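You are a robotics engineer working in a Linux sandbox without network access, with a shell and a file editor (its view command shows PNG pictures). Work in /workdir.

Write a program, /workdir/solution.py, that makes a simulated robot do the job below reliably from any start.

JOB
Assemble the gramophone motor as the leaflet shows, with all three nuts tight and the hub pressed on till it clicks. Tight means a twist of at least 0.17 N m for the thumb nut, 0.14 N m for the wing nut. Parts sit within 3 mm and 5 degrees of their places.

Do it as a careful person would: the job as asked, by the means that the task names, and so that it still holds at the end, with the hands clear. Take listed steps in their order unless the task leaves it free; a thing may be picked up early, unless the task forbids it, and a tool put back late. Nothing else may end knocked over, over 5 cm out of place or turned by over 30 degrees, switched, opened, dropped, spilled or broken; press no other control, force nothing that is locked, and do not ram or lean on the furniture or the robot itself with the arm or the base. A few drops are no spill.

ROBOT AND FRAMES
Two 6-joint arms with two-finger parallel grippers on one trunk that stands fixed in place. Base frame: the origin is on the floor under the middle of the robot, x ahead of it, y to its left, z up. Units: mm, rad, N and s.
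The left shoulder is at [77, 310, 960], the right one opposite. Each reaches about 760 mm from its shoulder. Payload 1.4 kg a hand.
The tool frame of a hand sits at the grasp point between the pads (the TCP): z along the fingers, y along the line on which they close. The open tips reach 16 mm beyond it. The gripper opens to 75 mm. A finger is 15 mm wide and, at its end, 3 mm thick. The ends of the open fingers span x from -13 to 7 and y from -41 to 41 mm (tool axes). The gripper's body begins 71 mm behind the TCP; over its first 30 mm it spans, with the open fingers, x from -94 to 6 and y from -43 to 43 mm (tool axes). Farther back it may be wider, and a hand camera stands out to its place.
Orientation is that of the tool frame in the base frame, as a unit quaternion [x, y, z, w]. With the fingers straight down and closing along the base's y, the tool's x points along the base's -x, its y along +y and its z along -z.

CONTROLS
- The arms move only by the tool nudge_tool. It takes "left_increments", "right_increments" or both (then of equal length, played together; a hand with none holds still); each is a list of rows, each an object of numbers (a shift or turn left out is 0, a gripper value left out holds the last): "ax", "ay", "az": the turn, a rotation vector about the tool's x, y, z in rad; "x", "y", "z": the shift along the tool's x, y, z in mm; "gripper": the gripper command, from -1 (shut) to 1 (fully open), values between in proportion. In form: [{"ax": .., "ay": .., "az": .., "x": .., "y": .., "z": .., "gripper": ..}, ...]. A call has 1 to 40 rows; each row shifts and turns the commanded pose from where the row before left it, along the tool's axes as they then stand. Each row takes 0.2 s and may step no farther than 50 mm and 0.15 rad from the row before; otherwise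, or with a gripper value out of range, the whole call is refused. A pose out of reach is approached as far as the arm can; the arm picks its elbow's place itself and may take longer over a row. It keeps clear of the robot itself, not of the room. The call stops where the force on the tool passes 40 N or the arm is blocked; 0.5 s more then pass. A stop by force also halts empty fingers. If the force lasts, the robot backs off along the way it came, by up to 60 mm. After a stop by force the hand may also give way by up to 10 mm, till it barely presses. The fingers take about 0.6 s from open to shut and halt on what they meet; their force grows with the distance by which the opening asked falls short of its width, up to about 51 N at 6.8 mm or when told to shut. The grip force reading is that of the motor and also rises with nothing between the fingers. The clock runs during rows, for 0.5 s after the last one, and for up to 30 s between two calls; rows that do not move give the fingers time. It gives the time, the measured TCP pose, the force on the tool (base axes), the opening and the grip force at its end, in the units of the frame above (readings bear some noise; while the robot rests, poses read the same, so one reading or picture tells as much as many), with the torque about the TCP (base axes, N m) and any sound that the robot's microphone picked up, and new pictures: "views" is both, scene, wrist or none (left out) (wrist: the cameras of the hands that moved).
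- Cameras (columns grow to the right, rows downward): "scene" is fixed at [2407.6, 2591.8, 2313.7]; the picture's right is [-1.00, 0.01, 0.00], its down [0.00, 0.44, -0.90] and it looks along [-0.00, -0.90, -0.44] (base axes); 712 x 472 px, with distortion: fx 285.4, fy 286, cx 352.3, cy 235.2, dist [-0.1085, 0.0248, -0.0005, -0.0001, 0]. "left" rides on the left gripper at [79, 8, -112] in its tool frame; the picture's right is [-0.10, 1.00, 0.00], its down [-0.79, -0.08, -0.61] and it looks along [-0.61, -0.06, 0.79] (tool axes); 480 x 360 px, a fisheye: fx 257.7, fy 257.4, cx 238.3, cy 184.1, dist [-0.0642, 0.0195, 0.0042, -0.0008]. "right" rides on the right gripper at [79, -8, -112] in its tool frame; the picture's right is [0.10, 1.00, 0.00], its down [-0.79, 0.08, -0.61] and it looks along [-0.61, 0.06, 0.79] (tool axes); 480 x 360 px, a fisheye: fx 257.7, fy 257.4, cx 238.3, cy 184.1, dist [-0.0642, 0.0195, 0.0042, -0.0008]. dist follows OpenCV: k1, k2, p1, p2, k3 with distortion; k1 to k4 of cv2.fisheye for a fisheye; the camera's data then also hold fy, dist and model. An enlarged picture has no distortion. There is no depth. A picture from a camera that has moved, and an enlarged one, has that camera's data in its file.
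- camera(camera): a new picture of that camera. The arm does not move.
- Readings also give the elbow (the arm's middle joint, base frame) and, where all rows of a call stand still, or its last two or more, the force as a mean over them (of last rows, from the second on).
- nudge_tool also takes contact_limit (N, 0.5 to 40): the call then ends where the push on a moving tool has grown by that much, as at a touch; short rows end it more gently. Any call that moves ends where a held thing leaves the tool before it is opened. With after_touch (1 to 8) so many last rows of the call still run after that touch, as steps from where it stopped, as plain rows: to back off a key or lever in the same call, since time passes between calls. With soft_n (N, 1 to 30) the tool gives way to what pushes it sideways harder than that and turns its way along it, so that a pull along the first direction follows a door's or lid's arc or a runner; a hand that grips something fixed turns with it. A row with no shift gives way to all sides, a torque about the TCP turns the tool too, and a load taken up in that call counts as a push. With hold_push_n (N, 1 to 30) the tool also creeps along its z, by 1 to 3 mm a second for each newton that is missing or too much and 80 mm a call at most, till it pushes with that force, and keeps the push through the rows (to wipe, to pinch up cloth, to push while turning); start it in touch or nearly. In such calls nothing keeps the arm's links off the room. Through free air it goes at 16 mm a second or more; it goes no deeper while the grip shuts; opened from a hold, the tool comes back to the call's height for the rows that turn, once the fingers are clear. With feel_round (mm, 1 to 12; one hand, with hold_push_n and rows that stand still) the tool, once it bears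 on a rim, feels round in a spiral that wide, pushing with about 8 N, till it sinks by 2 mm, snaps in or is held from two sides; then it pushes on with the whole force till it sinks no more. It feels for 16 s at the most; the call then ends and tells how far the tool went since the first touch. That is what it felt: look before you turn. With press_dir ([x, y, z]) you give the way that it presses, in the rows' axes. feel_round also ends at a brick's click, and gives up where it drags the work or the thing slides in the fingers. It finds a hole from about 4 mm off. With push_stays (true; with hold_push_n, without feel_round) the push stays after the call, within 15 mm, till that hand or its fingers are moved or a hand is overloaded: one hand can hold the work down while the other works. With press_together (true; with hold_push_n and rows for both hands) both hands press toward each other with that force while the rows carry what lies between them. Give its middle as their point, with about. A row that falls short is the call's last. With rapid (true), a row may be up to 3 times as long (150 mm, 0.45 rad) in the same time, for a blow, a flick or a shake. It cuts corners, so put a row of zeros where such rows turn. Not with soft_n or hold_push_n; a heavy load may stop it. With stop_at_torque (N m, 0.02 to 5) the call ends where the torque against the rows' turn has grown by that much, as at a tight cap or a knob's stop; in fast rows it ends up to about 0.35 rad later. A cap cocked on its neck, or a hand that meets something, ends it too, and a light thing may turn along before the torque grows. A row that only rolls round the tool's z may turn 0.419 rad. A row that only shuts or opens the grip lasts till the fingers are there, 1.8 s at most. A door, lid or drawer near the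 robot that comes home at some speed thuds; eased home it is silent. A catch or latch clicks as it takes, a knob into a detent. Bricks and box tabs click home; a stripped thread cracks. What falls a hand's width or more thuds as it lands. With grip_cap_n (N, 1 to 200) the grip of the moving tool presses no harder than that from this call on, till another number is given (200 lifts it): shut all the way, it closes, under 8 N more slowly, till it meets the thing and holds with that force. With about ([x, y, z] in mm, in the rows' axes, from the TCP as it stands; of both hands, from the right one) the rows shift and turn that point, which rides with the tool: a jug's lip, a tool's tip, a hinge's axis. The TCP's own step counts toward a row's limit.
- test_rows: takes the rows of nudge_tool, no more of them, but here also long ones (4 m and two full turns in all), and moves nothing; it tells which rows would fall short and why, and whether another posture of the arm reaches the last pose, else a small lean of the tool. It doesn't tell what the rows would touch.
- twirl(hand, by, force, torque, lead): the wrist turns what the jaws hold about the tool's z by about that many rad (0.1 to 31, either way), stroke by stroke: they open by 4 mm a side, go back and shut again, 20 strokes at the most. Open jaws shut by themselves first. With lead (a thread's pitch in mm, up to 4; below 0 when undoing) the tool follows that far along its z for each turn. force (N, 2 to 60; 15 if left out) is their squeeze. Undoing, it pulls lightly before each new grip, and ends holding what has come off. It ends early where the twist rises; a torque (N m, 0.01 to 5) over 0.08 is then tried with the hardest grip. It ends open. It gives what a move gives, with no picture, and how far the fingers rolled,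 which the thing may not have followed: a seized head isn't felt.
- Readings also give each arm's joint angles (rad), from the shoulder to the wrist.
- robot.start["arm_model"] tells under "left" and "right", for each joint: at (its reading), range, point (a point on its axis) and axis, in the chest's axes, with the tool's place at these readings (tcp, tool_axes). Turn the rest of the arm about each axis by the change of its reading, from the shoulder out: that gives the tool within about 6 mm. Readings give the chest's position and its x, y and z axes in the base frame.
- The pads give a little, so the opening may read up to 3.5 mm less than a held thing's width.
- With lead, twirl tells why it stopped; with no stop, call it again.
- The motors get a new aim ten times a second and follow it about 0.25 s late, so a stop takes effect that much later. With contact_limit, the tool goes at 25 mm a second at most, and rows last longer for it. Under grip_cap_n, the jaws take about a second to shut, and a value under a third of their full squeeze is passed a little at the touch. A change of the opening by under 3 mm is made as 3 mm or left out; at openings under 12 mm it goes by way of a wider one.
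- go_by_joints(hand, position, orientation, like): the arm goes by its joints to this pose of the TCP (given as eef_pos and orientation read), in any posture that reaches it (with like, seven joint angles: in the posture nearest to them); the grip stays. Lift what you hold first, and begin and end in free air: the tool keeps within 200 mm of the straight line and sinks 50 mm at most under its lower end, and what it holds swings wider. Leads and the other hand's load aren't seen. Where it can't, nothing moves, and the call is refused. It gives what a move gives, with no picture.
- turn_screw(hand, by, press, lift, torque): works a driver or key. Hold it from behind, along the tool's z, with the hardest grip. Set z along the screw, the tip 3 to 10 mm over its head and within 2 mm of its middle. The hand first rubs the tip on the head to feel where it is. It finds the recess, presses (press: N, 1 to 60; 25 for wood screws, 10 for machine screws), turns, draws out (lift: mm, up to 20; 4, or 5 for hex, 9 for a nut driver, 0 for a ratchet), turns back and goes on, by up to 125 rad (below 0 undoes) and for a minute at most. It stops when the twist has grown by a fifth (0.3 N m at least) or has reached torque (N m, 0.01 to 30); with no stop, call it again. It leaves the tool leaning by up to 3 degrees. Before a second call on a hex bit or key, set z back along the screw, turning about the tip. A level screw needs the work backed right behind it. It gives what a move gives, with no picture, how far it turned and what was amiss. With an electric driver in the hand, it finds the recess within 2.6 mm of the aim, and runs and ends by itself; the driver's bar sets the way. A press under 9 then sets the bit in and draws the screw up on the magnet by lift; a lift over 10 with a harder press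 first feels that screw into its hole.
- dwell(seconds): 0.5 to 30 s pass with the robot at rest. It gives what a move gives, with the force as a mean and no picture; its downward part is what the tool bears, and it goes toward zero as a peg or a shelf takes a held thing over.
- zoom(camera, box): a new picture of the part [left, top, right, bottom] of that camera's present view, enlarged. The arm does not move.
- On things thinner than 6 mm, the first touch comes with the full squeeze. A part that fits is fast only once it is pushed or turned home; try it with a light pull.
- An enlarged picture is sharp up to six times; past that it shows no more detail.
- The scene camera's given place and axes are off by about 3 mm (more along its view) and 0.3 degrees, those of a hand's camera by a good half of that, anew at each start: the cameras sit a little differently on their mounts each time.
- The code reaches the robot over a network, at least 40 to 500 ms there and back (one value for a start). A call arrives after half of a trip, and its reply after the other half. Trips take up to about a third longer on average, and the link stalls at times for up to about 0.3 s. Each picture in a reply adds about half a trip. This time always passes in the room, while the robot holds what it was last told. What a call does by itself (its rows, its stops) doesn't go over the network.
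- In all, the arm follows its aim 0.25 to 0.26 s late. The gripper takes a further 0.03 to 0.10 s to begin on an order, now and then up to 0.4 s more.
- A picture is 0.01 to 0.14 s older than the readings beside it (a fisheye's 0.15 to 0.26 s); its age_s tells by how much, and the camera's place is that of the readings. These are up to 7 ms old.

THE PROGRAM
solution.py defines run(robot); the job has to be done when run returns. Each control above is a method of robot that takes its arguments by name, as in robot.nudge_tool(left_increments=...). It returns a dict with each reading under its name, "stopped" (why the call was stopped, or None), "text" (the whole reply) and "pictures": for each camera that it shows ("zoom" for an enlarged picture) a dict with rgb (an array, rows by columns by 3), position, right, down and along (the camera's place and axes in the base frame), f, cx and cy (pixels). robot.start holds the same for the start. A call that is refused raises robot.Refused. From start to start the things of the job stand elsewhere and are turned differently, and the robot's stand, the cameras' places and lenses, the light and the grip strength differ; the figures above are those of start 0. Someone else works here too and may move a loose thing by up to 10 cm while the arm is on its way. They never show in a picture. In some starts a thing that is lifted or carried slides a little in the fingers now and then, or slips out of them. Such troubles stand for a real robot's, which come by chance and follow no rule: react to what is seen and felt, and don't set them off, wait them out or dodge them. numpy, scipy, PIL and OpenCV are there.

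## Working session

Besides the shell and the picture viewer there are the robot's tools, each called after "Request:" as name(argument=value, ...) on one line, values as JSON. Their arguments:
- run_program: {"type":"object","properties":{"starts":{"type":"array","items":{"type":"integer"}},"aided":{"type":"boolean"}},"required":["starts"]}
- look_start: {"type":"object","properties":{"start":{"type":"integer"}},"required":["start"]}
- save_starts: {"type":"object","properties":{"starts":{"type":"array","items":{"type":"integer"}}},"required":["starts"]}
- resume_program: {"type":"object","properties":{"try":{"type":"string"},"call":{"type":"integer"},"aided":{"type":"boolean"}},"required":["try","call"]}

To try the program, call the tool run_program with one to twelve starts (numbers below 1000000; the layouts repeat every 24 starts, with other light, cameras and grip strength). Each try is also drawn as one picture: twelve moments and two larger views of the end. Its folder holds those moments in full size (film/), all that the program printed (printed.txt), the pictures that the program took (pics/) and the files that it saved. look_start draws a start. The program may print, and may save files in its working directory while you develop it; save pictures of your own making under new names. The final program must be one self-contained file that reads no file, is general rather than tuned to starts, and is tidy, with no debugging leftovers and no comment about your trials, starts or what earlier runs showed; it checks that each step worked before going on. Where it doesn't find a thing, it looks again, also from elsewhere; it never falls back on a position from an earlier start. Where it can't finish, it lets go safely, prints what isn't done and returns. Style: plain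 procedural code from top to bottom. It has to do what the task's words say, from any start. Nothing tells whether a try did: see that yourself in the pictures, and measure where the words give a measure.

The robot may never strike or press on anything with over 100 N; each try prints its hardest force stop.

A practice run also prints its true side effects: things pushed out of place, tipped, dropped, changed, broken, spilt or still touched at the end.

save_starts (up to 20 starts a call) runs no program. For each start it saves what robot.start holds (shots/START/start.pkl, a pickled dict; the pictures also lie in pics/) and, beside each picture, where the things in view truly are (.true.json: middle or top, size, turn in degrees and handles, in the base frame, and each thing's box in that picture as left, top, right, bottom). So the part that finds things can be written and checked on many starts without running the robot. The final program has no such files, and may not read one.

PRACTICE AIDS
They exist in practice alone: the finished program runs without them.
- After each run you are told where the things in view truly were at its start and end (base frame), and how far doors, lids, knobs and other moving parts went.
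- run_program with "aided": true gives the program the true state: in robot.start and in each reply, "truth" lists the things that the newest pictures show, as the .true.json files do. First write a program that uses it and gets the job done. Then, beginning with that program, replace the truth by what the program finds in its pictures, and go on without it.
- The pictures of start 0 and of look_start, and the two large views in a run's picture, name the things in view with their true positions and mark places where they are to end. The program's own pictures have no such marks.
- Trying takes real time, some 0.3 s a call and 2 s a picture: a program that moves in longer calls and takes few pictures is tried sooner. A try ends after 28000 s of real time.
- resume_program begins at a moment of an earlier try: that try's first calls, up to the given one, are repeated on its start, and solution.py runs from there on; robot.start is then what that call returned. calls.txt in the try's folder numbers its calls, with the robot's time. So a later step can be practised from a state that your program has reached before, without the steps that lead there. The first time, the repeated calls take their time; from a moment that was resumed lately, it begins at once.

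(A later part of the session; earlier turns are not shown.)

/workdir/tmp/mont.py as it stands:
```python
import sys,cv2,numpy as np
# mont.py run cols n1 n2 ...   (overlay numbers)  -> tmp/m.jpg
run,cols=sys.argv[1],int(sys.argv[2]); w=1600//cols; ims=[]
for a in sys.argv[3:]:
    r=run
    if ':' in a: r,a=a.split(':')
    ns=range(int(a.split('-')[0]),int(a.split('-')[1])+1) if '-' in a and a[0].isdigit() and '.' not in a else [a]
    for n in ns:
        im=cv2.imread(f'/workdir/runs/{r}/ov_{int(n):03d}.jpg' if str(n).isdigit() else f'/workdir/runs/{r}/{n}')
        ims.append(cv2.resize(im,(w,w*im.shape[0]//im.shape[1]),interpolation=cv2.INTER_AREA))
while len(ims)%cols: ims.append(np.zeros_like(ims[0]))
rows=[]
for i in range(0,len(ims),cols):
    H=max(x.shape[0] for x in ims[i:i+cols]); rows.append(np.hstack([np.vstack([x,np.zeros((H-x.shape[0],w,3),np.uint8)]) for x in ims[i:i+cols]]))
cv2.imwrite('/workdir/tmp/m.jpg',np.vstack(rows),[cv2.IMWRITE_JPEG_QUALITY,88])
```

```bash
cd /workdir && cat src/55_finding.py
```

```text
# ---------------------------------------------------------------- finding things

BENCH = (-182.0, 330.0, -480.0, 480.0)
LOOKOUTS = [(65, -260), (-110, -230), (-110, -30), (140, 80), (170, 280), (10, 270), (-110, 220), (-110, 30),
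            (-90, -370), (-90, 370), (140, -90), (200, -330), (90, 400)]
PLATES = ('board', 'bed', 'peg board', 'bridge rest', 'bridge')      # a part may fall on top of these
SURE, LIKELY, POSSIBLE = 0.42, 0.24, 0.15                            # merits of a fit


def find_stand(name):
    """Finds the leaflet, the peg board or the bridge's rest, with the parts that are on it."""
    stand = job.things[name]
    group = joined([(stand.solid, np.eye(4))] + [(job.things[part].solid, T) for part, T in stand.load.items()])
    x, y, level = stand.region
    guesses = [shift(x + dx, y + dy, level) @ spin(yaw) for dx in (-70, 0, 70) for dy in (-70, 0, 70)
               for yaw in np.arange(-15, 16, 3) * DEG]
    for turn, dx, dy in ((0, 0, 0), (0.5, -40, 0), (-0.5, 0, 60), (0, -60, -60)):
        look_over(stand.hand, stand.lookout[0] + dx, stand.lookout[1] + dy, turn, stand.lookout[2])
        view = wide_look(stand.hand)
        spread, blockers = (20, 20, 3, 0.01, 0.01, 0.1), [(assembly(), np.eye(4))]
        found = [grounded_at(view, T, level) for T in sweep(view, group, guesses, 50, 2.5, blockers)[:6]]
        result = best_fit([view], group, found, spread, search=6, blockers=blockers)
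        result = fit([view], group, grounded_at(view, result.pose, level), spread, search=3, blockers=blockers)
        if result.score > 0.4:
            stand.pose = grounded_at(view, result.pose, level)
            for part, T in stand.load.items():
                job.things[part].pose = stand.pose @ T
            return True
    return False


def grounded_at(view, T, level):
    """The upright pose on a level that looks most like T."""
    return pose(p=on_level(view, project(view, T[:3, 3]), level)) @ spin(heading(T))


def known_shapes(margin, without=(), plates=True):
    """The things whose place is known, swollen by a margin; with their flat tops or without."""
    shapes = []
    for name, thing in job.things.items():
        if thing.pose is not None and name not in ('board', *without):
            m = swollen(thing.solid, margin)
            m.hulls = m.hulls[1:] if name in PLATES and not plates else m.hulls
            shapes.append((m, thing.pose))
    return shapes


def odd_spots(view, on_plates):
    """Places on the bench that show edges of more than one direction and are not a known thing's,
    the plainest first."""
    step = 2.0
    grid = np.stack(np.meshgrid(np.arange(*BENCH[:2], step), np.arange(*BENCH[2:], step), BOARD_TOP, indexing='ij'), -1)[:, :, 0]
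    pixels = project(view, grid).astype(np.float32)
    free = (np.linalg.norm(grid - view.camera[:3, 3], axis=2) < 430) & (cv2.remap(view.keep, pixels, None, cv2.INTER_NEAREST) > 0)
    free[free] = in_sight(view, grid[free], known_shapes(3, plates=not on_plates))
    free = cv2.erode(free.astype(np.uint8), np.ones((5, 5)))
    plan = cv2.remap(np.log(view.smooth + 30), pixels, None, cv2.INTER_LINEAR)
    gx, gy = (cv2.Sobel(plan, -1, dx, 1 - dx, scale=0.125) * free[..., None] for dx in (1, 0))
    xx, xy, yy = (cv2.GaussianBlur(product.sum(2), (0, 0), 4) for product in (gx * gx, gx * gy, gy * gy))
    odd = np.sqrt(np.maximum((xx + yy) / 2 - np.hypot((xx - yy) / 2, xy), 0))
    peaks = (odd == cv2.dilate(odd, np.ones((13, 13)))) & (odd > 0.07)
    corners = np.vstack([on_level(view, project(view, apply(T, corners_of(m))), BOARD_TOP) for m, T in standing_things()])
    apart = np.linalg.norm(grid[peaks][:, None] - corners, axis=2).min(1)
    return grid[peaks][np.argsort(-odd[peaks] * np.clip(apart / 20, 0.3, 1))]


def floors_for(names):
    """Two reliefs of the other things: a part that lies on them keeps over the first and meets the second."""
    return [relief(standing_things(['unexplored', *names]), margin) for margin in (-7, 4)]


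def way_to_floor(m, T, ray, floors):
    """How far the solid has to move along the ray to neither stick in the floor nor hang over it."""
    steps = np.arange(-60, 60, 0.5)
    points = apply(T, np.vstack([corners_of(m), m.edges[::8, POINT]])) + steps[:, None, None] * ray
    steps = steps[(clearance(floors[0], points) > -0.3) & (clearance(floors[1], points) < 0.3)]
    return min(steps, key=abs, default=60.0)


def nearest_like(thing, A, B):
    """Of the poses in which a part looks as at A, the one that is turned least from B."""
    A = max((A @ like for like in thing.likes), key=lambda T: np.trace(T[:3, :3].T @ B[:3, :3]))
    return pose(turn_onto(B[:3, 2], A[:3, 2]) @ B[:3, :3], A[:3, 3]) if is_round(thing) else A


def alike(thing, A, B, distance, angle):
    if np.linalg.norm(middle_of(thing.solid, A) - middle_of(thing.solid, B)) > distance:
        return False
    return np.linalg.norm(untwist(nearest_like(thing, A, B) @ inv(B))[3:]) < angle


def candidates(view, name, middle, any_way, floors):
    """Poses around a point in which the part's outline suits the picture: as it was last seen and as
    it lies on a level floor or, with any_way, tipped over a step and turned any way."""
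    thing, blockers, found = job.things[name], blockers_of(name), []
    m, ray, size = thing.solid, unit(middle - view.camera[:3, 3]), size_of(thing.solid)

    def add(turns, count, **options):
        poses = [pose(R, middle - middle_of(m, pose(R))) for R in turns]
        poses = sweep(view, m, poses, 14 + size / 3, size / 55, blockers, **options)
        found.extend(islice((T for T in poses if not any(alike(thing, T, other, 5, 0.25) for other in found)), count))

    if not any_way:
        if thing.pose is not None:
            found.append(sweep(view, m, [thing.pose], 8, size / 55, blockers)[0])
            add([thing.pose[:3, :3]], 1)
        for side, _ in rests(name):
            count = 1 if is_round(thing) and abs(side[2]) > 0.99 else int(max(36, size / 2))
            add([rot(2 * np.pi * i / count * UP) @ turn_onto(side, -UP) for i in range(count)], 1)
        return found
    around = spokes(np.arange(24) * np.pi / 12)
    uphill = level_under(floors[1], middle + (size / 3 + 14) * around) @ around
    if is_round(thing) and np.linalg.norm(uphill) > 10:
        for flat in (0, np.pi):
            add([rot((flat + tilt) * unit(np.cross(uphill, UP))) for tilt in np.arange(10, 70, 4) * DEG], 2)
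    if is_round(thing):
        sides = spokes(np.arange(0.1, np.pi, 0.17))[:, [1, 2, 0]]
    else:
        levels = (np.arange(120) + 0.5) / 60 - 1
        sides = spokes(np.arange(120) * 2.4) * np.sqrt(1 - levels ** 2)[:, None] + np.outer(levels, UP)
    add([turn_onto(side, -ray) for side in sides], 3 if is_round(thing) else 5, rolls=np.arange(30) * np.pi / 15)
    return found


def rested(view, name, T, floors):
    """Fits of a part near the pose T: as it is, and settled on a side. The merit counts how likely it lies so."""
    thing, blockers, results = job.things[name], blockers_of(name), []
    m, middle, side = thing.solid, middle_of(thing.solid, T), settled(thing, -T[2, :3])
    ray, uneven = unit(middle - view.camera[:3, 3]), np.ptp(level_under(floors[1], apply(T, corners_of(m)))) > 5
    ways = [(T, 0.15, -0.05 if uneven else -0.2)]
    if angle_between(side, -T[2, :3]) < 0.5:
        flat = turned(T, turn_onto(T[:3, :3] @ side, -UP), middle)
        shaky = not any(slant > 0 and same_side(thing, side, rest) for rest, slant in rests(name))
        ways.append((flat, 0.01, -0.08 * shaky) if abs(side[2]) > 0.99 else (flat, 0.03, -0.02 - 0.08 * shaky))
    for start, tilt, bonus in ways:
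        result = fit([view], m, start, (8, 8, 8, tilt, tilt, 0.2), search=1.5, blockers=blockers)
        step = way_to_floor(m, result.pose, ray, floors)
        result.pose, result.name = pose(p=(step - np.clip(0.4 * step, -2, 2)) * ray) @ result.pose, name
        result.merit = result.score + bonus - 0.03 * (T[2, 2] < -0.5) - (step / 45) ** 2
        results.append(result)
    return results


def without_others(view, names, stray):
    """The view without the other known things, except within stray mm of where a named part was last seen."""
    coarse = np.indices(np.array(view.keep.shape[::-1]) // 4).reshape(2, -1).T * 4 + 1.5
    ends = on_level(view, coarse, TABLE_TOP - 5)
    clear = in_sight(view, ends, known_shapes(2, names, plates=False))
    for thing in (job.things[name] for name in names):
        if thing.pose is not None:
            clear |= in_sight(view, ends) & behind(view, swollen(thing.solid, stray), thing.pose, ends)
    clear = cv2.resize(clear.reshape(view.keep.shape[1] // 4, -1).T.astype(np.float32), view.keep.shape[::-1])
    return SimpleNamespace(**{**vars(view), 'keep': view.keep * clear})


def recognise(view, names, spot, stray=10):
    """The best fit of any of the named parts that lies at the spot, or None.
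    A fit counts for less where it leaves edges close around it unexplained."""
    eye, floors, results = view.camera[:3, 3], floors_for(names), []
    longest = max(42, *(job.things[name].longest + 12 for name in names))
    view, pixels = without_lines(without_others(view, names, stray), longest / pixel_size(view, spot))
    marks = on_level(view, pixels, TABLE_TOP - 5)
    marks = marks[in_sight(view, marks, known_shapes(4, names))]
    sight_line = on_level(view, project(view, spot), np.arange(min(eye[2] - 60, 120), TABLE_TOP, -1.0)[:, None])
    for any_way in (False, True):
        for name in names:
            m = job.things[name].solid
            middle = sight_line[np.argmax(sight_line[:, 2] - level_under(floors[0], sight_line) < min(size_of(m) / 6, 15))]
            for T in candidates(view, name, middle, any_way, floors):
                rough = fit([view], m, T, (10, 10, 8, 0.3, 0.3, 0.3), search=size_of(m) / 25, blockers=blockers_of(name))
                for result in rested(view, name, rough.pose, floors) if rough.score > 0.2 else []:
                    inner, outer = (behind(view, swollen(m, by), result.pose, marks) for by in (3.5, 14))
                    unexplained = (outer & ~inner).sum()
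                    result.merit -= 0.6 * unexplained / (unexplained + max(inner.sum(), 3 * result.found) + 20)
                    result.middle = middle_of(m, result.pose)
                    if not any(touches(other, apply(inv(at), [result.middle]), 2) for other, at in known_shapes(0, names)):
                        results.append(result)
        if any(result.merit > SURE + 0.06 for result in results):
            break
    return max(results, key=lambda result: result.merit, default=None)


def identify(hand, names, spot, stray=10):
    """Looks closely at a spot. Gives the fit of the named part that may lie there, or None."""
    view = look(hand, spot, max(size_of(job.things[name].solid) for name in names) + 25 + 2 * stray)
    result = recognise(view, names, spot, stray)
    return result if result is not None and result.merit > POSSIBLE else None


def nearer_hand(x, y):
    return min(HANDS, key=lambda hand: np.hypot(*apply(job.bases[hand], shoulder(hand))[:2] - (x, y)))


def second_look(names, point, turn, stray=10):
    """Looks at a point from close by, turned so far from the arm's direction. Gives what is seen, or None."""
    hand = nearer_hand(*point[:2])
    look_over(hand, *point[:2], turn * HANDS[hand], 200, max(point[2] - 20, BOARD_TOP))
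    result = identify(hand, names, point, stray)
    return result if result is not None and result.merit > LIKELY else None


def search(names, lookouts, on_plates):
    """Looks for loose parts from one lookout after another, and then from other sides. What is not
    plain at first sight is looked at again."""
    for turn, distance in ((0, 290), (0.7, 250), (-0.7, 250)):
        looked_at = np.zeros((0, 3))
        for x, y in lookouts:
            hand, doubts = nearer_hand(x, y), []
            look_over(hand, x, y, turn, distance)
            view = wide_look(hand)
            for spot in odd_spots(view, on_plates)[:8]:
                fresh = (np.linalg.norm(looked_at - spot, axis=1) < 14).sum() < 2
                if unknown(names) and fresh and in_sight(view, spot[None], known_shapes(8, plates=not on_plates))[0]:
                    looked_at, result = np.vstack([looked_at, spot]), identify(hand, unknown(names), spot)
                    if result is not None and result.merit > SURE:
                        job.things[result.name].pose = result.pose
                    elif result is not None and all(np.linalg.norm(result.middle - other.middle) > 15 for other in doubts):
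                        doubts.append(result)
            for doubt in sorted(doubts, key=lambda doubt: -doubt.merit):
                if unknown(names) and not any(touches(m, apply(inv(T), [doubt.middle]), 2) for m, T in known_shapes(0)):
                    result = second_look(unknown(names), doubt.middle, 0.6 - turn)
                    if result is not None and (result.merit > SURE or np.linalg.norm(result.middle - doubt.middle) < 15):
                        job.things[result.name].pose = result.pose
            if not unknown(names):
                return
    raise Stuck('not found: ' + ', '.join(unknown(names)))


def unknown(names):
    return [name for name in names if job.things[name].pose is None]


def stand_of(name):
    return next((stand for stand in job.stands if name in job.things[stand].load), None)


def find_on_top(name, point):
    """Looks from one side after another for a part that may have fallen onto the tall things under
    a point. Tells whether two looks show it in the same place."""
    thing, level = job.things[name], level_under(relief(standing_things([name]), 10), point)
    if level < BOARD_TOP + 30:
        return False
    middle, sights = np.r_[point[:2], min(point[2], level + 8)], []
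    thing.pose = pose(p=middle - middle_of(thing.solid, np.eye(4)))
    for turn in (0, 0.6, -0.6, 1.2, -1.2, 0.3):
        result = second_look([name], middle_of(thing.solid, thing.pose), turn, stray=30)
        if result is not None:
            agreed = any(alike(thing, result.pose, sight.pose, 10, 0.4) for sight in sights)
            sights.append(result)
            thing.pose = (result if agreed else max(sights, key=lambda sight: sight.merit)).pose
            if agreed:
                return True
    return False


def find_again(name, point):
    """Finds a part that is missed, beginning around the point where it was last known to be.
    A stand near that point may have moved as well, with the part or without it."""
    thing = job.things[name]
    for stand in ('peg board', 'bridge rest'):
        before, load = job.things[stand].pose, job.things[stand].load
        if np.linalg.norm(before[:2, 3] - point[:2]) < 220 and find_stand(stand):
            if name in load and np.linalg.norm(untwist(inv(before) @ job.things[stand].pose) * [1, 1, 1, 0, 0, 100]) > 12:
                return
        load.pop(name, None)
    if find_on_top(name, point):
        return
    thing.pose = None
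    around = [point[:2] + way for way in ((0, 0), (-70, 0), (0, 80), (0, -80))]
    search([name], around + sorted(LOOKOUTS, key=lambda place: np.linalg.norm(place - point[:2])), on_plates=True)


def look_again(name, turn):
    """Makes sure of how a part lies, from another side."""
    thing = job.things[name]
    middle = middle_of(thing.solid, thing.pose)
    result = second_look([name], middle, turn)
    if result is None:
        find_again(name, middle)
    else:
        thing.pose = result.pose


def survey():
    """Learns the arms' errors and where everything lies."""
    for hand in HANDS:
        calibrate(hand)
        for name in job.stands:
            if job.things[name].hand == hand and not find_stand(name):
                raise Stuck(f'the {name} was not found')
    search(unknown(job.parts), LOOKOUTS, on_plates=False)
    del job.things['unexplored']
    left, right = job.things['left thumb nut'], job.things['right thumb nut']
    left.pose, right.pose = sorted([left.pose, right.pose], key=lambda T: -T[1, 3])
```

```bash
cd /workdir && tmp/f 048_start155 284 326 200 | grep -v steer
```

```text
[284 t=536] ov108 HEIGHT right pillar -0.4 score 0.73 [0.2 -101. 46.6] head -75 tilt 0 TRUE [0. -101. 47.] d [-0. 0. 0.] yaw 170.0 tilt 0
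[284 t=536] checkpoint right pillar
[284 t=536] PLAN bridge left cost 1.5 leans 10 10 from [8.31 268.05 19.5 ] w40 to SEAT
[286 t=544] travel left miss [0.1 -3.6 -2.9 -0.4 0.1 -0.4] gap 60.4 
[287 t=544] ov109 refit left bridge score 0.71/354 moved [1.5 0.9 0.4 -0.1 0.1 -0. ] [9.8 268.9 20. ] head -0 tilt 0 TRUE [10. 268. 19.] d [0. -1. -1.] yaw -90.0 tilt 0
[289 t=546] ov110 refit left bridge score 0.73/392 moved [-0.4 0.3 -0.3 0. 0. 0. ] [9.4 269.2 19.6] head -0 tilt 0 TRUE [10. 268. 19.] d [1. -1. -1.] yaw -90.0 tilt 0
[292 t=551] took bridge True gap 39.6 grip force 56.0
[294 t=553] STOPPED stopped in row 3 (left hand): the held thing left the tool
[297 t=559] FIND bridge [13.03 244.85 120.66]
[298 t=562] travel left miss [-0.2 1.6 -1.1 0.4 0.5 0.1] gap 74.6 
[300 t=565] travel left miss [0.7 -0.8 1.6 -0.4 -0.4 0.5] gap 74.6 
[302 t=568] travel left miss [0.1 1.7 -1. 0.1 -0. -0.3] gap 74.6 
[304 t=570] travel left miss [-2. -2.4 1.5 -0.2 -0.4 -0.1] gap 74.6 
[305 t=570] ov111 stand bridge rest False score 0.27 [8.3 268. 5. ] head -0 tilt 0 TRUE [10. 268. 5.] d [2. -0. 0.] yaw -90.0 tilt 0
[306 t=572] travel left miss [0.5 -0.2 -2. -0. 0.3 0.1] gap 74.6 
[307 t=572] ov112 spots [(12, 376), (14, 162), (-52, 112), (54, 100), (-14, 190)]
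[308 t=572] ov113 identify left ['bridge'] [12. 376. 0.] -> True (bridge merit 0.32 score 0.44 [1.7 296.6 24.6] head -1 tilt 165 TRUE [9. 266. 19.] d [7. -31. -6.] yaw -89.0 tilt 0)
[309 t=572] ov114 identify left ['bridge'] [14. 162. 0.] -> False (bridge merit 0.15 score 0.26 [7.9 198.9 23.4] head 4 tilt 0 TRUE [9. 266. 19.] d [1. 67. -4.] yaw -89.0 tilt 0)
[310 t=572] ov115 identify left ['bridge'] [-52. 112. 0.] -> True (bridge merit 0.28 score 0.40 [-59.8 62.8 38.7] head -162 tilt 92 TRUE [9. 266. 19.] d [69. 203. -20.] yaw -89.0 tilt 0)
[311 t=572] ov116 identify left ['bridge'] [54. 100. 0.] -> True (bridge merit 0.31 score 0.53 [58.9 124.9 30.5] head -89 tilt 168 TRUE [9. 266. 19.] d [-50. 141. -11.] yaw -89.0 tilt 0)
[312 t=572] ov117 identify left ['bridge'] [-14. 190. 0.] -> True (bridge merit 0.38 score 0.55 [3. 270.6 22.8] head -177 tilt 169 TRUE [9. 266. 19.] d [6. -5. -4.] yaw -89.0 tilt 0)
[313 t=590] travel left miss [1.1 -0. -1.7 -0.2 0.2 0.5] gap 74.6 
[314 t=590] ov118 identify left ['bridge'] [2.95 270.61 22.81] -> True (bridge merit 0.43 score 0.63 [5.7 257.1 24.5] head 1 tilt 157 TRUE [9. 266. 19.] d [3. 9. -6.] yaw -89.0 tilt 0)
[314 t=590] AFTER SLIP bridge False
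[314 t=590] PLAN bridge NONE [5.7 257.1 24.5] head 1 tilt 157 TRUE [9. 266. 19.] d [3. 9. -6.] yaw -89.0 tilt 0
[315 t=596] travel left miss [-0.6 0.5 0.3 0.1 0.2 -0.6] gap 74.6 
[316 t=596] ov119 identify left ['bridge'] [5.74 257.1 24.5 ] -> False (bridge merit -1.49 score 0.34 [-5.4 197.1 -47.2] head -91 tilt 87 TRUE [9. 266. 19.] d [14. 69. 66.] yaw -89.0 tilt 0)
[316 t=596] FIND bridge [5.74 257.1 24.5 ]
[317 t=601] travel left miss [0.9 0.6 2.2 0. -0.4 -0. ] gap 74.6 
[319 t=603] travel left miss [-0.5 -0.1 0.8 -0. -0.5 0.3] gap 74.6 
[321 t=606] travel left miss [-0.2 0.6 -0.7 0.3 0.2 -0.2] gap 74.6 
[323 t=609] travel left miss [0.9 -1.6 1.2 -0.2 -0.1 0.2] gap 74.6 
[324 t=609] ov120 stand bridge rest False score 0.28 [8.3 268. 5. ] head -0 tilt 0 TRUE [10. 268. 5.] d [2. -0. 0.] yaw -90.0 tilt 0
[325 t=611] travel left miss [1.8 -1. -2.1 -0.1 0.2 0. ] gap 74.6 
[326 t=611] ov121 spots [(12, 374), (12, 158), (164, 314), (-52, 112), (56, 102), (-14, 190), (70, 202)]
```

```bash
cd /workdir && python3 tmp/mont.py 048_start155 3 111 112 113 117 118 119; grep -n "def make_bridge" -A22 src/25_things.py | head -70
```

```text
92:def make_bridge():
93-    m = solid()
94-    add_box(m, -20, 20, -116, 116, 0, 8)
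95-    for y, radius in ((STUD, 3.45), (-STUD, 3.45), (ARBOR, 4.45), (WHEEL_POST, 3.5), (BUSH, 4.35), (GOVERNOR_POST, 2.95)):
96-        add_bore(m, 0, y, 8, radius)
97-    add_post(m, *PAWL_PIN, 2.15, 8, 19, 1.1, 1.1)
98-    add_post(m, *STOP_PIN, 1.5, 8, 15, 1, 0.6)
99-    return m
100-
101-
102-def make_thumb_nut():
103-    m = solid()
104-    add_lathe(m, [(0, 0), (7, 0), (7, 4.2)])
105-    add_lathe(m, [(11.7, 4.2), (11.7, 13.8)])
106-    add_gear(m, 24, [(-0.4, 11.45), (-0.18, 11.93), (0.18, 11.93), (0.4, 11.45)], 4.2, 13.8)
107-    add_bore(m, 0, 0, 14, 3.35)
108-    add_bore(m, 0, 0, 0, 3.35, facing=-1)
109-    return m
110-
111-
112-def make_ratchet():
113-    m = solid()
114-    add_gear(m, 24, [(0, 17.25), (0.2, 20.1)], 0, 8, uprights=True)
--
163:def make_bridge_rest():
164-    m = solid()
165-    for y in (-80, 80):
166-        add_box(m, -30, 30, y - 5, y + 5, 0, 10)
167-    add_box(m, -5, 5, -75, 75, 0, 10)
168-    return m
169-
170-
171-def make_leaflet():
172-    """A sheet that leans back on its foot; its bulk rises in steps."""
173-    m = solid()
174-    add_prism(m, [(0, -210, 0), (140, -210, 265), (144, -210, 263), (5, -210, 0)], (0, 420, 0))
175-    add_box(m, 3, 193, -210, 210, 0, 2)
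176-    m.lumps = [np.vstack([oblong(x, 193, -210, 210, z) for z in (0, (x + 7) * 265 / 140)]) for x in range(0, 140, 7)]
177-    return m
178-
179-
180-def make_board():
181-    m = solid()
182-    add_box(m, *BOARD, TABLE_TOP, BOARD_TOP)
183-    m.hulls[0] = m.hulls[0] @ shift(0, 0, 2)
184-    return m
185-
```

View /workdir/tmp/m.jpg

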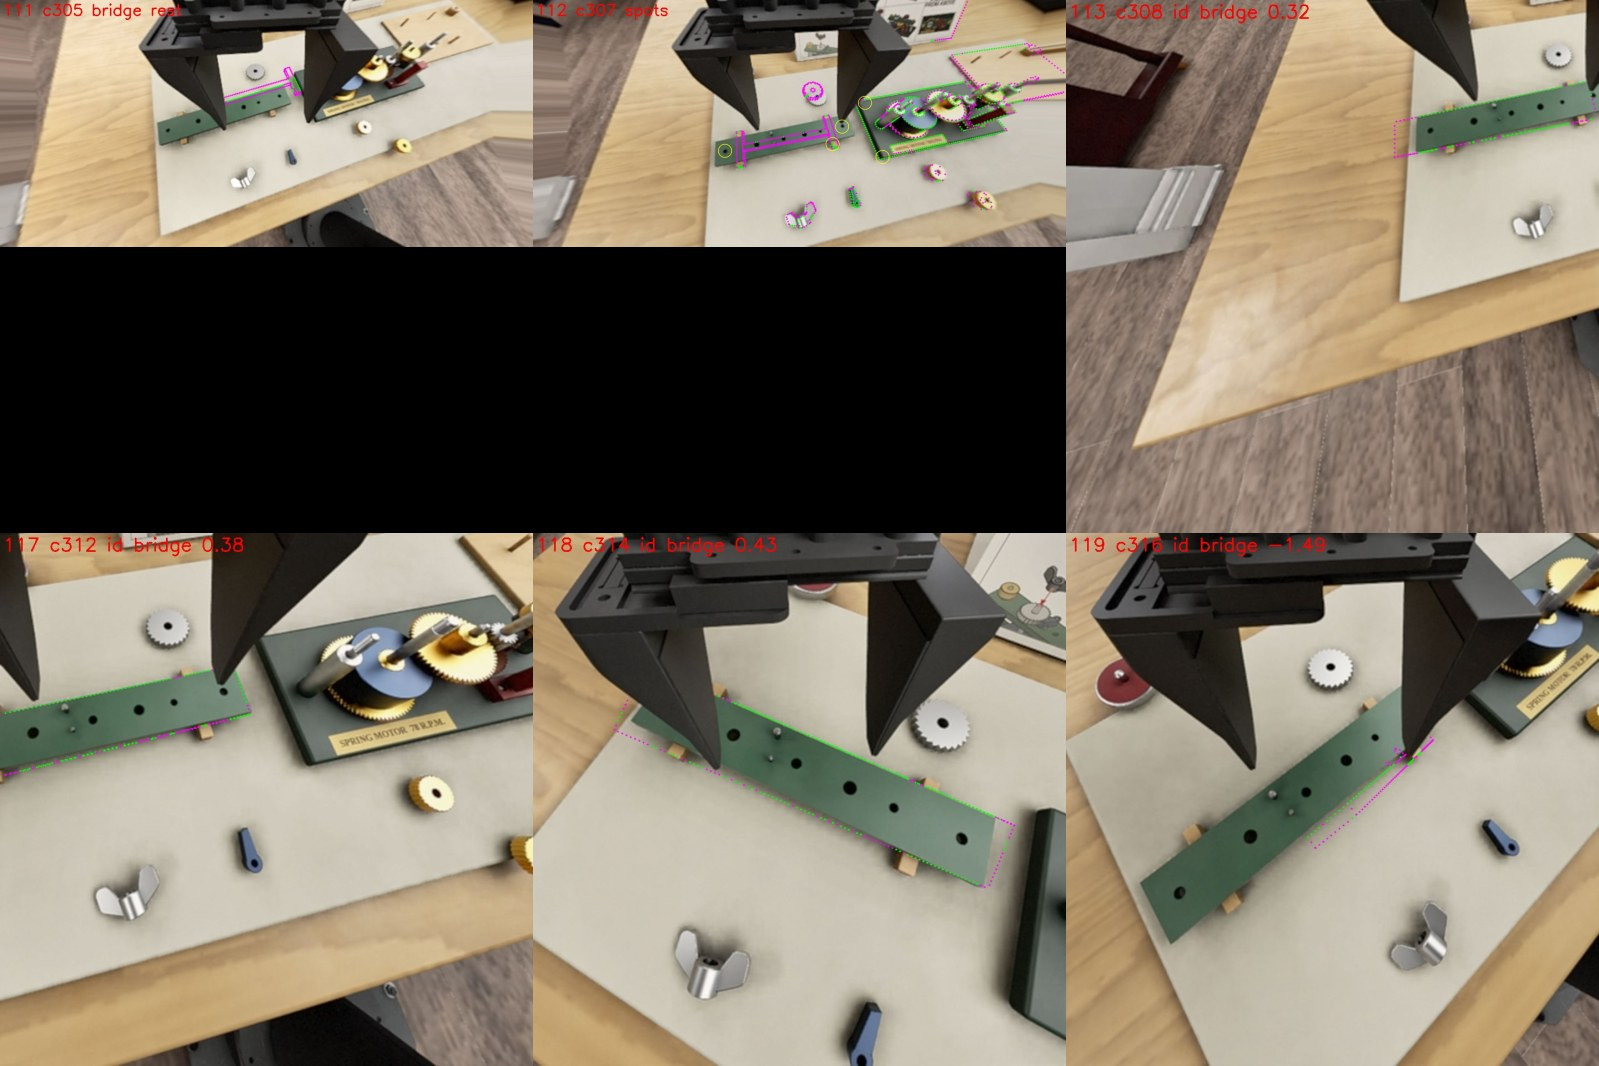

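```bash
cd /workdir && cat tmp/t41.py; grep -c . tmp/sv.py; grep -l "identify.*\['bridge'\]" runs/0[34]*/printed.txt; cat src/30_vision.py
```

```text
exec(open('/workdir/tmp/f35.py').read())
# t41.py run name [from to]
run,name=sys.argv[1],sys.argv[2]; a,b=(int(sys.argv[3]),int(sys.argv[4])) if len(sys.argv)>3 else (100,9999)
out=[]
for l in open(f'/workdir/runs/{run}/printed.txt'):
    m=re.match(r"\[(\d+) .*identify \w+ \['%s'\] \[([^\]]*)\].*TRUE \[([^\]]*)\].*tilt (\d+)\)"%name,l)
    if not m or not a<=int(m[1])<=b: continue
    call=int(m[1]); view=load(run,call); spot=np.array(m[2].split(),float); true=np.array(m[3].split(),float)
    r=recognise(view,[name],spot)
    s=-r.pose[2,:3]
    out.append(f'{call}:{r.merit:.2f} d{np.linalg.norm(r.middle-true):.0f} t{angle_between(r.pose[:3,2],UP)/DEG-int(m[4]):.0f} p{np.degrees(np.arctan2(s[1],s[0])):.0f}')
print(' | '.join(out))
24
runs/048_start155/printed.txt
# ---------------------------------------------------------------- fitting solids to pictures

def make_view(rgb, f, centre, camera):
    """A pinhole picture with its colour gradients; camera is the camera's pose."""
    smooth = cv2.GaussianBlur(rgb.astype(np.float32), (0, 0), 1.0)
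    gradient = np.dstack([cv2.Sobel(smooth, -1, dx, 1 - dx, scale=0.125) for dx in (1, 0)])
    faint = 1.5 + 2.5 * np.median(np.linalg.norm(gradient, axis=2))
    return SimpleNamespace(rgb=rgb, smooth=smooth, gx=gradient[..., :3].copy(), gy=gradient[..., 3:].copy(),
                           keep=np.ones(rgb.shape[:2], np.float32), faint=faint, f=f,
                           centre=np.array(centre, float), camera=camera, blockers=[])


def project(view, points):
    q = apply(inv(view.camera), points)
    return view.f * q[..., :2] / np.maximum(q[..., 2:], 1.0) + view.centre


def ray_through(view, pixel):
    flat = (np.asarray(pixel) - view.centre) / view.f
    return unit(flat @ view.camera[:3, :2].T + view.camera[:3, 2])


def on_level(view, pixel, level):
    """Where the line of sight through a pixel comes down to a level."""
    eye, ray = view.camera[:3, 3], ray_through(view, pixel)
    return eye + ray * (level - eye[2]) / np.minimum(ray[..., 2:], -0.01)


def pixel_size(view, point):
    return np.linalg.norm(point - view.camera[:3, 3]) / view.f


def behind(view, m, T, points):
    return hidden(m, apply(inv(T), view.camera[:3, 3]), apply(inv(T), points))


def in_sight(view, points, blockers=()):
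    pixels = project(view, points)
    seen = ((pixels > 3) & (pixels < np.array(view.rgb.shape[1::-1]) - 4)).all(1)
    seen &= apply(inv(view.camera), points)[:, 2] > 20
    for m, T in list(view.blockers) + list(blockers):
        seen[seen] = ~behind(view, m, T, points[seen])
    return seen


def own_outline(m, eye, spacing):
    """The edge samples of a solid that show from the eye, with round flanks moved to their limbs."""
    edges = m.edges[::max(1, int(spacing / SAMPLE))].copy()
    rays = eye - edges[:, POINT]
    faces = ((rays * edges[:, FACE_A]).sum(1) > 0).astype(int) + ((rays * edges[:, FACE_B]).sum(1) > 0)
    edges[:, CREASE] = np.where(edges[:, LIMB] != 0, 1, np.choose(faces, [0, 1, edges[:, CREASE]]))
    edges, rays = edges[edges[:, CREASE] > 0], rays[edges[:, CREASE] > 0] * [1, 1, 0]
    radius, far = edges[:, LIMB:LIMB + 1], np.linalg.norm(rays, axis=1)[:, None] + 1e-9
    sine = np.minimum(abs(radius) / far, 1)
    edges[:, POINT] += (np.cross(UP, rays) * radius * np.sqrt(1 - sine ** 2) + rays * abs(radius) * sine) / far
    edges = edges[sine[:, 0] < 1]
    return edges[~hidden(m, eye, edges[:, POINT])]


def outline(view, m, T, blockers=(), spacing=3.0):
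    """The visible edge samples of a solid at pose T, about spacing pixels apart."""
    size = pixel_size(view, apply(T, m.edges[::20, POINT].mean(0)))
    edges = own_outline(m, apply(inv(T), view.camera[:3, 3]), spacing * size)
    return edges[in_sight(view, apply(T, edges[:, POINT]), blockers)]


def in_picture(view, edges, T):
    """Pixels and normals of edge samples, and how a shift in space moves each along its normal."""
    M = inv(view.camera) @ T
    q, along = apply(M, edges[:, POINT]), edges[:, ALONG] @ M[:3, :3].T
    tangent = along[:, :2] * q[:, 2:] - q[:, :2] * along[:, 2:]
    normals = unit(tangent[:, ::-1] * [-1, 1])
    slope = np.c_[normals, -(normals * q[:, :2]).sum(1) / q[:, 2]] * view.f / q[:, 2:]
    return view.f * q[:, :2] / q[:, 2:] + view.centre, normals, slope @ view.camera[:3, :3].T


def nearest_edges(view, pixels, normals, brighter, width):
    """For each sample the offset along its normal to the best edge within about width pixels, and
    how clear that edge is, from 0 to 1."""
    reach = int(np.ceil(2.5 * width)) + 1
    steps = np.arange(-reach, reach + 1)
    line = pixels[:, None] + steps[:, None] * normals[:, None]
    grids = [(line + k * normals[:, None, ::-1] * [-1, 1]).astype(np.float32) for k in (-1.0, 1.0)]
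    gx, gy = (sum(cv2.remap(g, grid, None, cv2.INTER_LINEAR) for grid in grids) / 2 for g in (view.gx, view.gy))
    across = gx * normals[:, None, :1] + gy * normals[:, None, 1:]
    power = (across ** 2).sum(2)
    clear = power / (power + view.faint ** 2) * (power / ((gx ** 2 + gy ** 2).sum(2) + 1e-6)) ** 4
    clear *= np.where(across.sum(2) * brighter[:, None] < 0, 0.1, 1)
    clear *= cv2.remap(view.keep, line.astype(np.float32), None, cv2.INTER_NEAREST)
    size = np.sqrt(power)
    a, b, c = size[:, :-2], size[:, 1:-1], size[:, 2:]
    peak = (b > a) & (b >= c)
    offsets = steps[1:-1] + peak * 0.5 * (a - c) / np.minimum(a - 2 * b + c, -1e-6)
    clear = peak * clear[:, 1:-1] * np.exp(-0.5 * (offsets / width) ** 2)
    best = np.arange(len(clear)), clear.argmax(1)
    return offsets[best], clear[best]


def matches(view, edges, T, width):
    pixels, normals, slope = in_picture(view, edges, T)
    brighter = (slope * (edges[:, BRIGHT] @ T[:3, :3].T)).sum(1)
    return (slope, *nearest_edges(view, pixels, normals, brighter, width))


def outline_in_phase(view, m, T, blockers):
    """The outline, with the teeth turned as the picture shows them."""
    phases = tooth_phases(outline(view, m, T, blockers), 8)
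    return phases[0] if len(phases) == 1 else max(phases, key=lambda edges: matches(view, edges, T, 1.5)[2].sum())


def fit(views, m, T, spread, pivot=None, blockers=(), search=2.0, prior=None, axes=np.eye(3)):
    """Moves a solid from pose T onto the edges in the pictures, looking about search mm far. spread tells
    how far its shift along the axes and its turn about them, at the pivot, may lie from the prior."""
    prior = T if prior is None else prior
    middle = apply(prior, corners_of(m).mean(0))
    pivot = middle if pivot is None else np.asarray(pivot, float)
    scaled = np.kron(np.eye(2), axes) / spread
    belief = scaled @ scaled.T
    reaches = search * np.array([1, 1, 0.7, 0.5, 0.35, 0.2, 0.1, 0.1])
    for i, reach in enumerate(reaches):
        if i in (0, 2, 4, 6):
            shown = [outline_in_phase(view, m, T, blockers) for view in views]
        info, pull, found, total = np.zeros((6, 6)), np.zeros(6), 0.0, 0.0
        for view, edges in zip(views, shown):
            if len(edges) == 0:
                continue
            width = np.clip(reach / pixel_size(view, middle), 1.2, 14) if i < 7 else 1.3
            slope, offsets, clear = matches(view, edges, T, width)
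            J = np.c_[slope, np.cross(apply(T, edges[:, POINT]) - pivot, slope)]
            weights = clear * edges[:, CREASE] / (width + 0.5) ** 2
            info += J.T @ (J * weights[:, None])
            pull += J.T @ (weights * offsets)
            found, total = found + clear @ edges[:, CREASE], total + edges[:, CREASE].sum()
        step = np.linalg.solve(info + belief, pull - belief @ untwist(T @ inv(prior), pivot))
        T = twist(step, pivot) @ T
    return SimpleNamespace(pose=T, score=found / (total + 10), found=found, total=total, info=info, pivot=pivot)


def thorough_fit(views, m, T, spread, steps, **options):
    """A fit that is begun again from each of the steps away, as like edges side by side can mislead it."""
    options = {'prior': T, **options}
    best = fit(views, m, T, spread, **options)
    for step in steps:
        for way in (1, -1):
            other = fit(views, m, pose(p=way * np.asarray(step)) @ best.pose, spread, **options)
            if other.score > best.score + 0.005:
                best = other
                break
    return best


def edge_maps(view, shrink):
    """How well an edge of each of twelve directions fits near each pixel of the shrunk picture."""
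    small, keep = (cv2.resize(picture, None, fx=1 / shrink, fy=1 / shrink, interpolation=cv2.INTER_AREA)
                   for picture in (view.smooth, view.keep))
    gx, gy = (cv2.Sobel(small, -1, dx, 1 - dx, scale=0.125) for dx in (1, 0))
    whole = (gx ** 2 + gy ** 2).sum(2) + 1e-6
    faint = 5 + 3 * np.sqrt(np.median(whole))
    maps = []
    for angle in np.arange(12) * np.pi / 12:
        power = ((gx * float(np.cos(angle)) + gy * float(np.sin(angle))) ** 2).sum(2)
        clear = (keep > 0.8) * power / (power + faint ** 2) * (power / whole) ** 4
        maps.append(cv2.GaussianBlur(cv2.dilate(clear, np.ones((3, 3))), (0, 0), 0.8))
    return np.array(maps, np.float32)


def sweep(view, m, poses, reach, grain, blockers=(), rolls=(0,)):
    """Slides the solid over the picture, up to reach mm from each of the poses, in steps of about
    grain mm, and rolls it about the line of sight. Gives the best poses, the very best first."""
    eye, middle = view.camera[:3, 3], middle_of(m, np.eye(4))
    size = pixel_size(view, apply(poses[0], middle))
    shrink = max(1.0, grain / size)
    span = int(reach / size / shrink) + 1
    maps = np.pad(edge_maps(view, shrink), ((0, 0), (span, span + 1), (span, span + 1)))
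    windows = np.lib.stride_tricks.sliding_window_view(maps, (2 * span + 1,) * 2, axis=(1, 2))
    results, last = [], np.array(windows.shape[2:0:-1]) - 1
    for unrolled in poses:
        edges = outline(view, m, unrolled, blockers, spacing=2.5 * shrink)
        pitches = edges[:, TOOTH] * np.linalg.norm(edges[:, :2], axis=1)
        phases = tooth_phases(edges[(pitches == 0) | (pitches > 3 * grain)], 3)
        for roll in rolls:
            T = turned(unrolled, rot(roll * unit(apply(unrolled, middle) - eye)), eye)
            pixels, normals, _ = in_picture(view, np.vstack(phases), T)
            u, v = np.clip(np.round((pixels + 0.5) / shrink - 0.5).astype(int), 0, last).T.reshape(2, len(phases), -1)
            direction = np.round(np.arctan2(normals[:, 1], normals[:, 0]) * 12 / np.pi).astype(int) % 12
            scores = windows[direction.reshape(u.shape), v, u].sum(1).max(0) / (len(phases[0]) + 10)
            results.append((scores.max(), np.unravel_index(scores.argmax(), scores.shape)[::-1], T))
    found = []
    for _, place, T in sorted(results, key=lambda result: -result[0])[:60]:
        here = project(view, apply(T, middle))
        turn = turn_onto(ray_through(view, here), ray_through(view, here + (np.array(place) - span) * shrink))
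        found.append(turned(T, turn, eye))
    return found


def without_lines(view, length):
    """The view without its straight edges that are longer than so many pixels, and the pixels of
    the clear edges that are left."""
    dx, dy = ((8 * g).astype(np.int16) for g in (view.gx, view.gy))
    v, u = np.nonzero(cv2.Canny(dx, dy, 6 * view.faint, 12 * view.faint, L2gradient=True))
    gx, gy = view.gx[v, u], view.gy[v, u]
    normals = np.arctan2(2 * (gx * gy).sum(1), (gx * gx - gy * gy).sum(1)) / 2
    straight = np.zeros(view.keep.shape, np.uint8)
    for angle in np.arange(360) * np.pi / 360:
        i = np.flatnonzero(abs(wrap(normals - angle, np.pi)) < 0.12)
        levels = np.round(u[i] * np.cos(angle) + v[i] * np.sin(angle)).astype(int) + 2000
        votes = np.convolve(np.bincount(levels, minlength=3), [1, 1, 1], 'same')
        i = i[votes[levels] > length * max(abs(np.cos(angle)), abs(np.sin(angle)))]
        straight[v[i], u[i]] = 1
    keep = view.keep * (1 - cv2.dilate(straight, np.ones((7, 7))))
    return SimpleNamespace(**{**vars(view), 'keep': keep}), np.c_[u, v][keep[v, u] > 0]
```

```bash
cd /workdir && grep -H "AFTER SLIP" runs/0[34]*/printed.txt | sed 's/runs\///; s/\/printed.txt//; s/ t=.*AFTER SLIP//' | tr '\n' ';'; echo; grep -l DROP src/exp*.py; cat tmp/f35.py; cat $(grep -l DROP src/exp*.py | tail -1)
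```

```text
035_start26:[148 second wheel False;035_start26:[309 bridge False;035_start37:[137 second wheel False;035_start41:[153 governor False;035_start47:[359 right thumb nut False;037_start55:[343 right thumb nut False;038_start76:[250 left pillar False;038_start77:[178 brake False;038_start77:[428 left thumb nut False;038_start84:[327 right pillar False;039_start103:[419 pawl False;039_start113:[361 right thumb nut False;039_start97:[215 brake False;040_start125:[92 barrel False;040_start127:[438 pawl False;040_start97:[386 left thumb nut False;040_start97:[580 wing nut False;048_start155:[120 barrel False;048_start155:[314 bridge False;048_start161:[296 left thumb nut False;048_start166:[539 pawl False;048_start166:[612 pawl False;048_start167:[407 pawl False;
exec(open('/workdir/tmp/dev.py').read())
import re
TRUE_NAMES = {'barrel': 'spring barrel', 'spindle': 'turntable spindle', 'brake': 'speed brake', 'left pillar': 'pillar', 'right pillar': 'pillar', 'bridge': 'motor bridge',
              'left thumb nut': 'thumb nut', 'right thumb nut': 'thumb nut', 'ratchet': 'ratchet wheel', 'hub': 'turntable hub'}
_L={}
def log(run):
    if run not in _L: _L[run]=pickle.load(open(f'/workdir/runs/{run}/log.pkl','rb'))['pics']
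    return _L[run]
def origin(run):
    for p in log(run):
        for t in p['truth'] or []:
            if t['name']=='motor bed': return np.array([t['centre'][0],t['centre'][1],752.])
def base_things():
    parts, stands = make_parts(), make_stands()
    job.parts, job.stands, job.things = list(parts), list(stands), {**parts, **stands}
    for name, m in (('bed', make_bed()), ('board', make_board()), ('unexplored', make_unexplored())):
        job.things[name] = SimpleNamespace(solid=m, pose=np.eye(4), fixed=name == 'bed')
    job.unex=job.things['unexplored']
base_things()
def load(run,call,mirror=False):
    i,p=[(i,p) for i,p in enumerate(log(run)) if p['call']==call][0]
    fn=sorted([x for x in glob.glob(f'/workdir/runs/{run}/pics/*.png') if '/000_' not in x],key=lambda x:int(x.split('/')[-1].split('_')[0]))[i]
    job.things['unexplored']=job.unex
    for n in list(job.things):
        if n in p['poses']: job.things[n].pose,job.things[n].fixed=p['poses'][n]
        else: del job.things[n]
    if p['wide']:
        import json
        raw=cv2.imread(fn)[:,:,::-1]
        j=json.load(open(fn[:-3]+'json'))
        job.lenses={p['hand']:j}
        f, centre = 330.0, (560.0, 300.0)
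        u, v = np.meshgrid(np.arange(1120.0), np.arange(520.0))
        source = fisheye_pixels(p['hand'], np.dstack([u - centre[0], v - centre[1], np.full(u.shape, f)]))
        rgb = cv2.remap(np.ascontiguousarray(raw), source.astype(np.float32), None, cv2.INTER_CUBIC, borderMode=cv2.BORDER_REPLICATE)
    else: rgb=np.ascontiguousarray(cv2.imread(fn)[:,:,::-1])
    view=make_view(rgb,p['f'],p['centre'],p['camera']); view.tool=p['tool']; view.hand=p['hand']
    view.blockers=[(make_hand(p['gap']),view.tool)]
    if p['wide']:
        fm=source-(239.5,179.5); view.keep*=(abs(fm)<(238,178)).all(2)&(np.linalg.norm(fm,axis=2)<262)
    view.truth=p['truth']; view.O=origin(run)
    return view
def truth_of(view,name,c):
    ts=[t for t in view.truth or [] if t['name']==TRUE_NAMES.get(name,name)]
    if not ts: return 'unseen'
    t=min(ts,key=lambda t:np.linalg.norm(t['centre']-view.O-c))
    return f"d {(t['centre']-view.O-c).round(0)} yaw {t['yaw']} tilt {t['tilt']}"
def ids(run):
    out=[]
    for l in open(f'/workdir/runs/{run}/printed.txt'):
        m=re.match(r'\[(\d+) .*identify (left|right) .*?\[\s*([-\d. ]+)\] -> (.*)',l)
        if m: out.append((int(m[1]),np.array(m[3].split(),float),m[4].strip()))
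    return out
```

```bash
cd /workdir && grep -H -B3 "left the tool" runs/0[34]*/printed.txt | grep -v steer | sed 's/runs\///; s/\/printed.txt//; s/ r=[0-9\/]*//' | grep -E "STOPPED|DROP|took" | cut -c1-110 | tail -70
```

```text
035_start26:[133 t=372] STOPPED stopped in row 8 (right hand): the held thing left the tool; the commanded pos
035_start26-[287 t=619]   took bridge True gap 39.8 grip force 57.0
035_start26:[288 t=619] STOPPED stopped in row 8 (left hand): the held thing left the tool; the commanded pose
035_start37:[127 t=276] STOPPED stopped in row 7 (right hand): the held thing left the tool; the commanded pos
035_start41-[146 t=290]   took governor True gap 31.0 grip force 58.0
035_start41:[147 t=290] STOPPED stopped in row 6 (right hand): the held thing left the tool; the commanded pos
035_start47:[353 t=611] STOPPED stopped in row 7 (right hand): the held thing left the tool; the commanded pos
037_start55:[337 t=614] STOPPED stopped in row 7 (right hand): the held thing left the tool; the commanded pos
038_start76-[243 t=389]   took left pillar True gap 15.0 grip force 56.7
038_start76:[244 t=389] STOPPED stopped in row 5 (right hand): the held thing left the tool; the commanded pos
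038_start77-[170 t=290]   took brake True gap 12.6 grip force 58.8
038_start77:[171 t=290] STOPPED stopped in row 10 (right hand): the held thing left the tool; the commanded po
038_start77:[422 t=713] STOPPED stopped in row 7 (left hand): the held thing left the tool; the commanded pose
038_start84:[321 t=602] STOPPED stopped in row 7 (right hand): the held thing left the tool; the commanded pos
039_start113-[354 t=854]   took right thumb nut True gap 22.8 grip force 58.0
039_start113:[355 t=854] STOPPED stopped in row 5 (right hand): the held thing left the tool; the commanded po
039_start97:[208 t=506] STOPPED stopped in row 1 (right hand): the held thing left the tool; the commanded pos
040_start125:[84 t=158] STOPPED stopped in row 9 (left hand): the held thing left the tool; the commanded pose
040_start127:[431 t=953] STOPPED stopped in row 4 (right hand): the held thing left the tool; the commanded po
040_start97:[378 t=557] STOPPED stopped in row 7 (left hand): the held thing left the tool; the commanded pose
040_start97:[573 t=933] STOPPED stopped in row 8 (left hand): the held thing left the tool; the commanded pose
045_start127:[425 t=882] STOPPED stopped in row 5 (right hand): the held thing left the tool; the commanded po
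045_start127:[451 t=930] STOPPED stopped in row 4 (right hand): the held thing left the tool; the commanded po
045_start127:[498 t=1010] STOPPED stopped in row 3 (right hand): the held thing left the tool; the commanded p
045_start127:[509 t=1028] STOPPED stopped in row 5 (right hand): the held thing left the tool; the commanded p
045_start127:[521 t=1048] STOPPED stopped in row 4 (right hand): the held thing left the tool; the commanded p
045_start127:[584 t=1154] STOPPED stopped in row 5 (right hand): the held thing left the tool; the commanded p
045_start127:[597 t=1177] STOPPED stopped in row 5 (right hand): the held thing left the tool; the commanded p
045_start127:[612 t=1201] STOPPED stopped in row 5 (right hand): the held thing left the tool; the commanded p
048_start155-[111 t=284]   took barrel True gap 57.4 grip force 56.4
048_start155:[112 t=284] STOPPED stopped in row 8 (left hand): the held thing left the tool; the commanded pos
048_start155-[292 t=551]   took bridge True gap 39.6 grip force 56.0
048_start155:[294 t=553] STOPPED stopped in row 3 (left hand): the held thing left the tool; the commanded pos
048_start161-[288 t=460]   took left thumb nut True gap 21.6 grip force 57.7
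048_start161:[289 t=460] STOPPED stopped in row 7 (left hand): the held thing left the tool; the commanded pos
048_start166:[481 t=744] STOPPED stopped in row 1 (right hand): the held thing left the tool; the commanded po
048_start166-[532 t=828]   took pawl True gap 23.8 grip force 7.6
048_start166:[533 t=828] STOPPED stopped in row 4 (right hand): the held thing left the tool; the commanded po
048_start166:[547 t=850] STOPPED stopped in row 2 (right hand): the held thing left the tool; the commanded po
048_start166-[604 t=945]   took pawl True gap 23.8 grip force 8.3
048_start166:[606 t=947] STOPPED stopped in row 2 (right hand): the held thing left the tool; the commanded po
048_start166:[643 t=1042] STOPPED stopped in row 2 (right hand): the held thing left the tool; the commanded p
048_start167-[399 t=717]   took pawl True gap 9.3 grip force 57.0
048_start167:[401 t=719] STOPPED stopped in row 5 (right hand): the held thing left the tool; the commanded po
```

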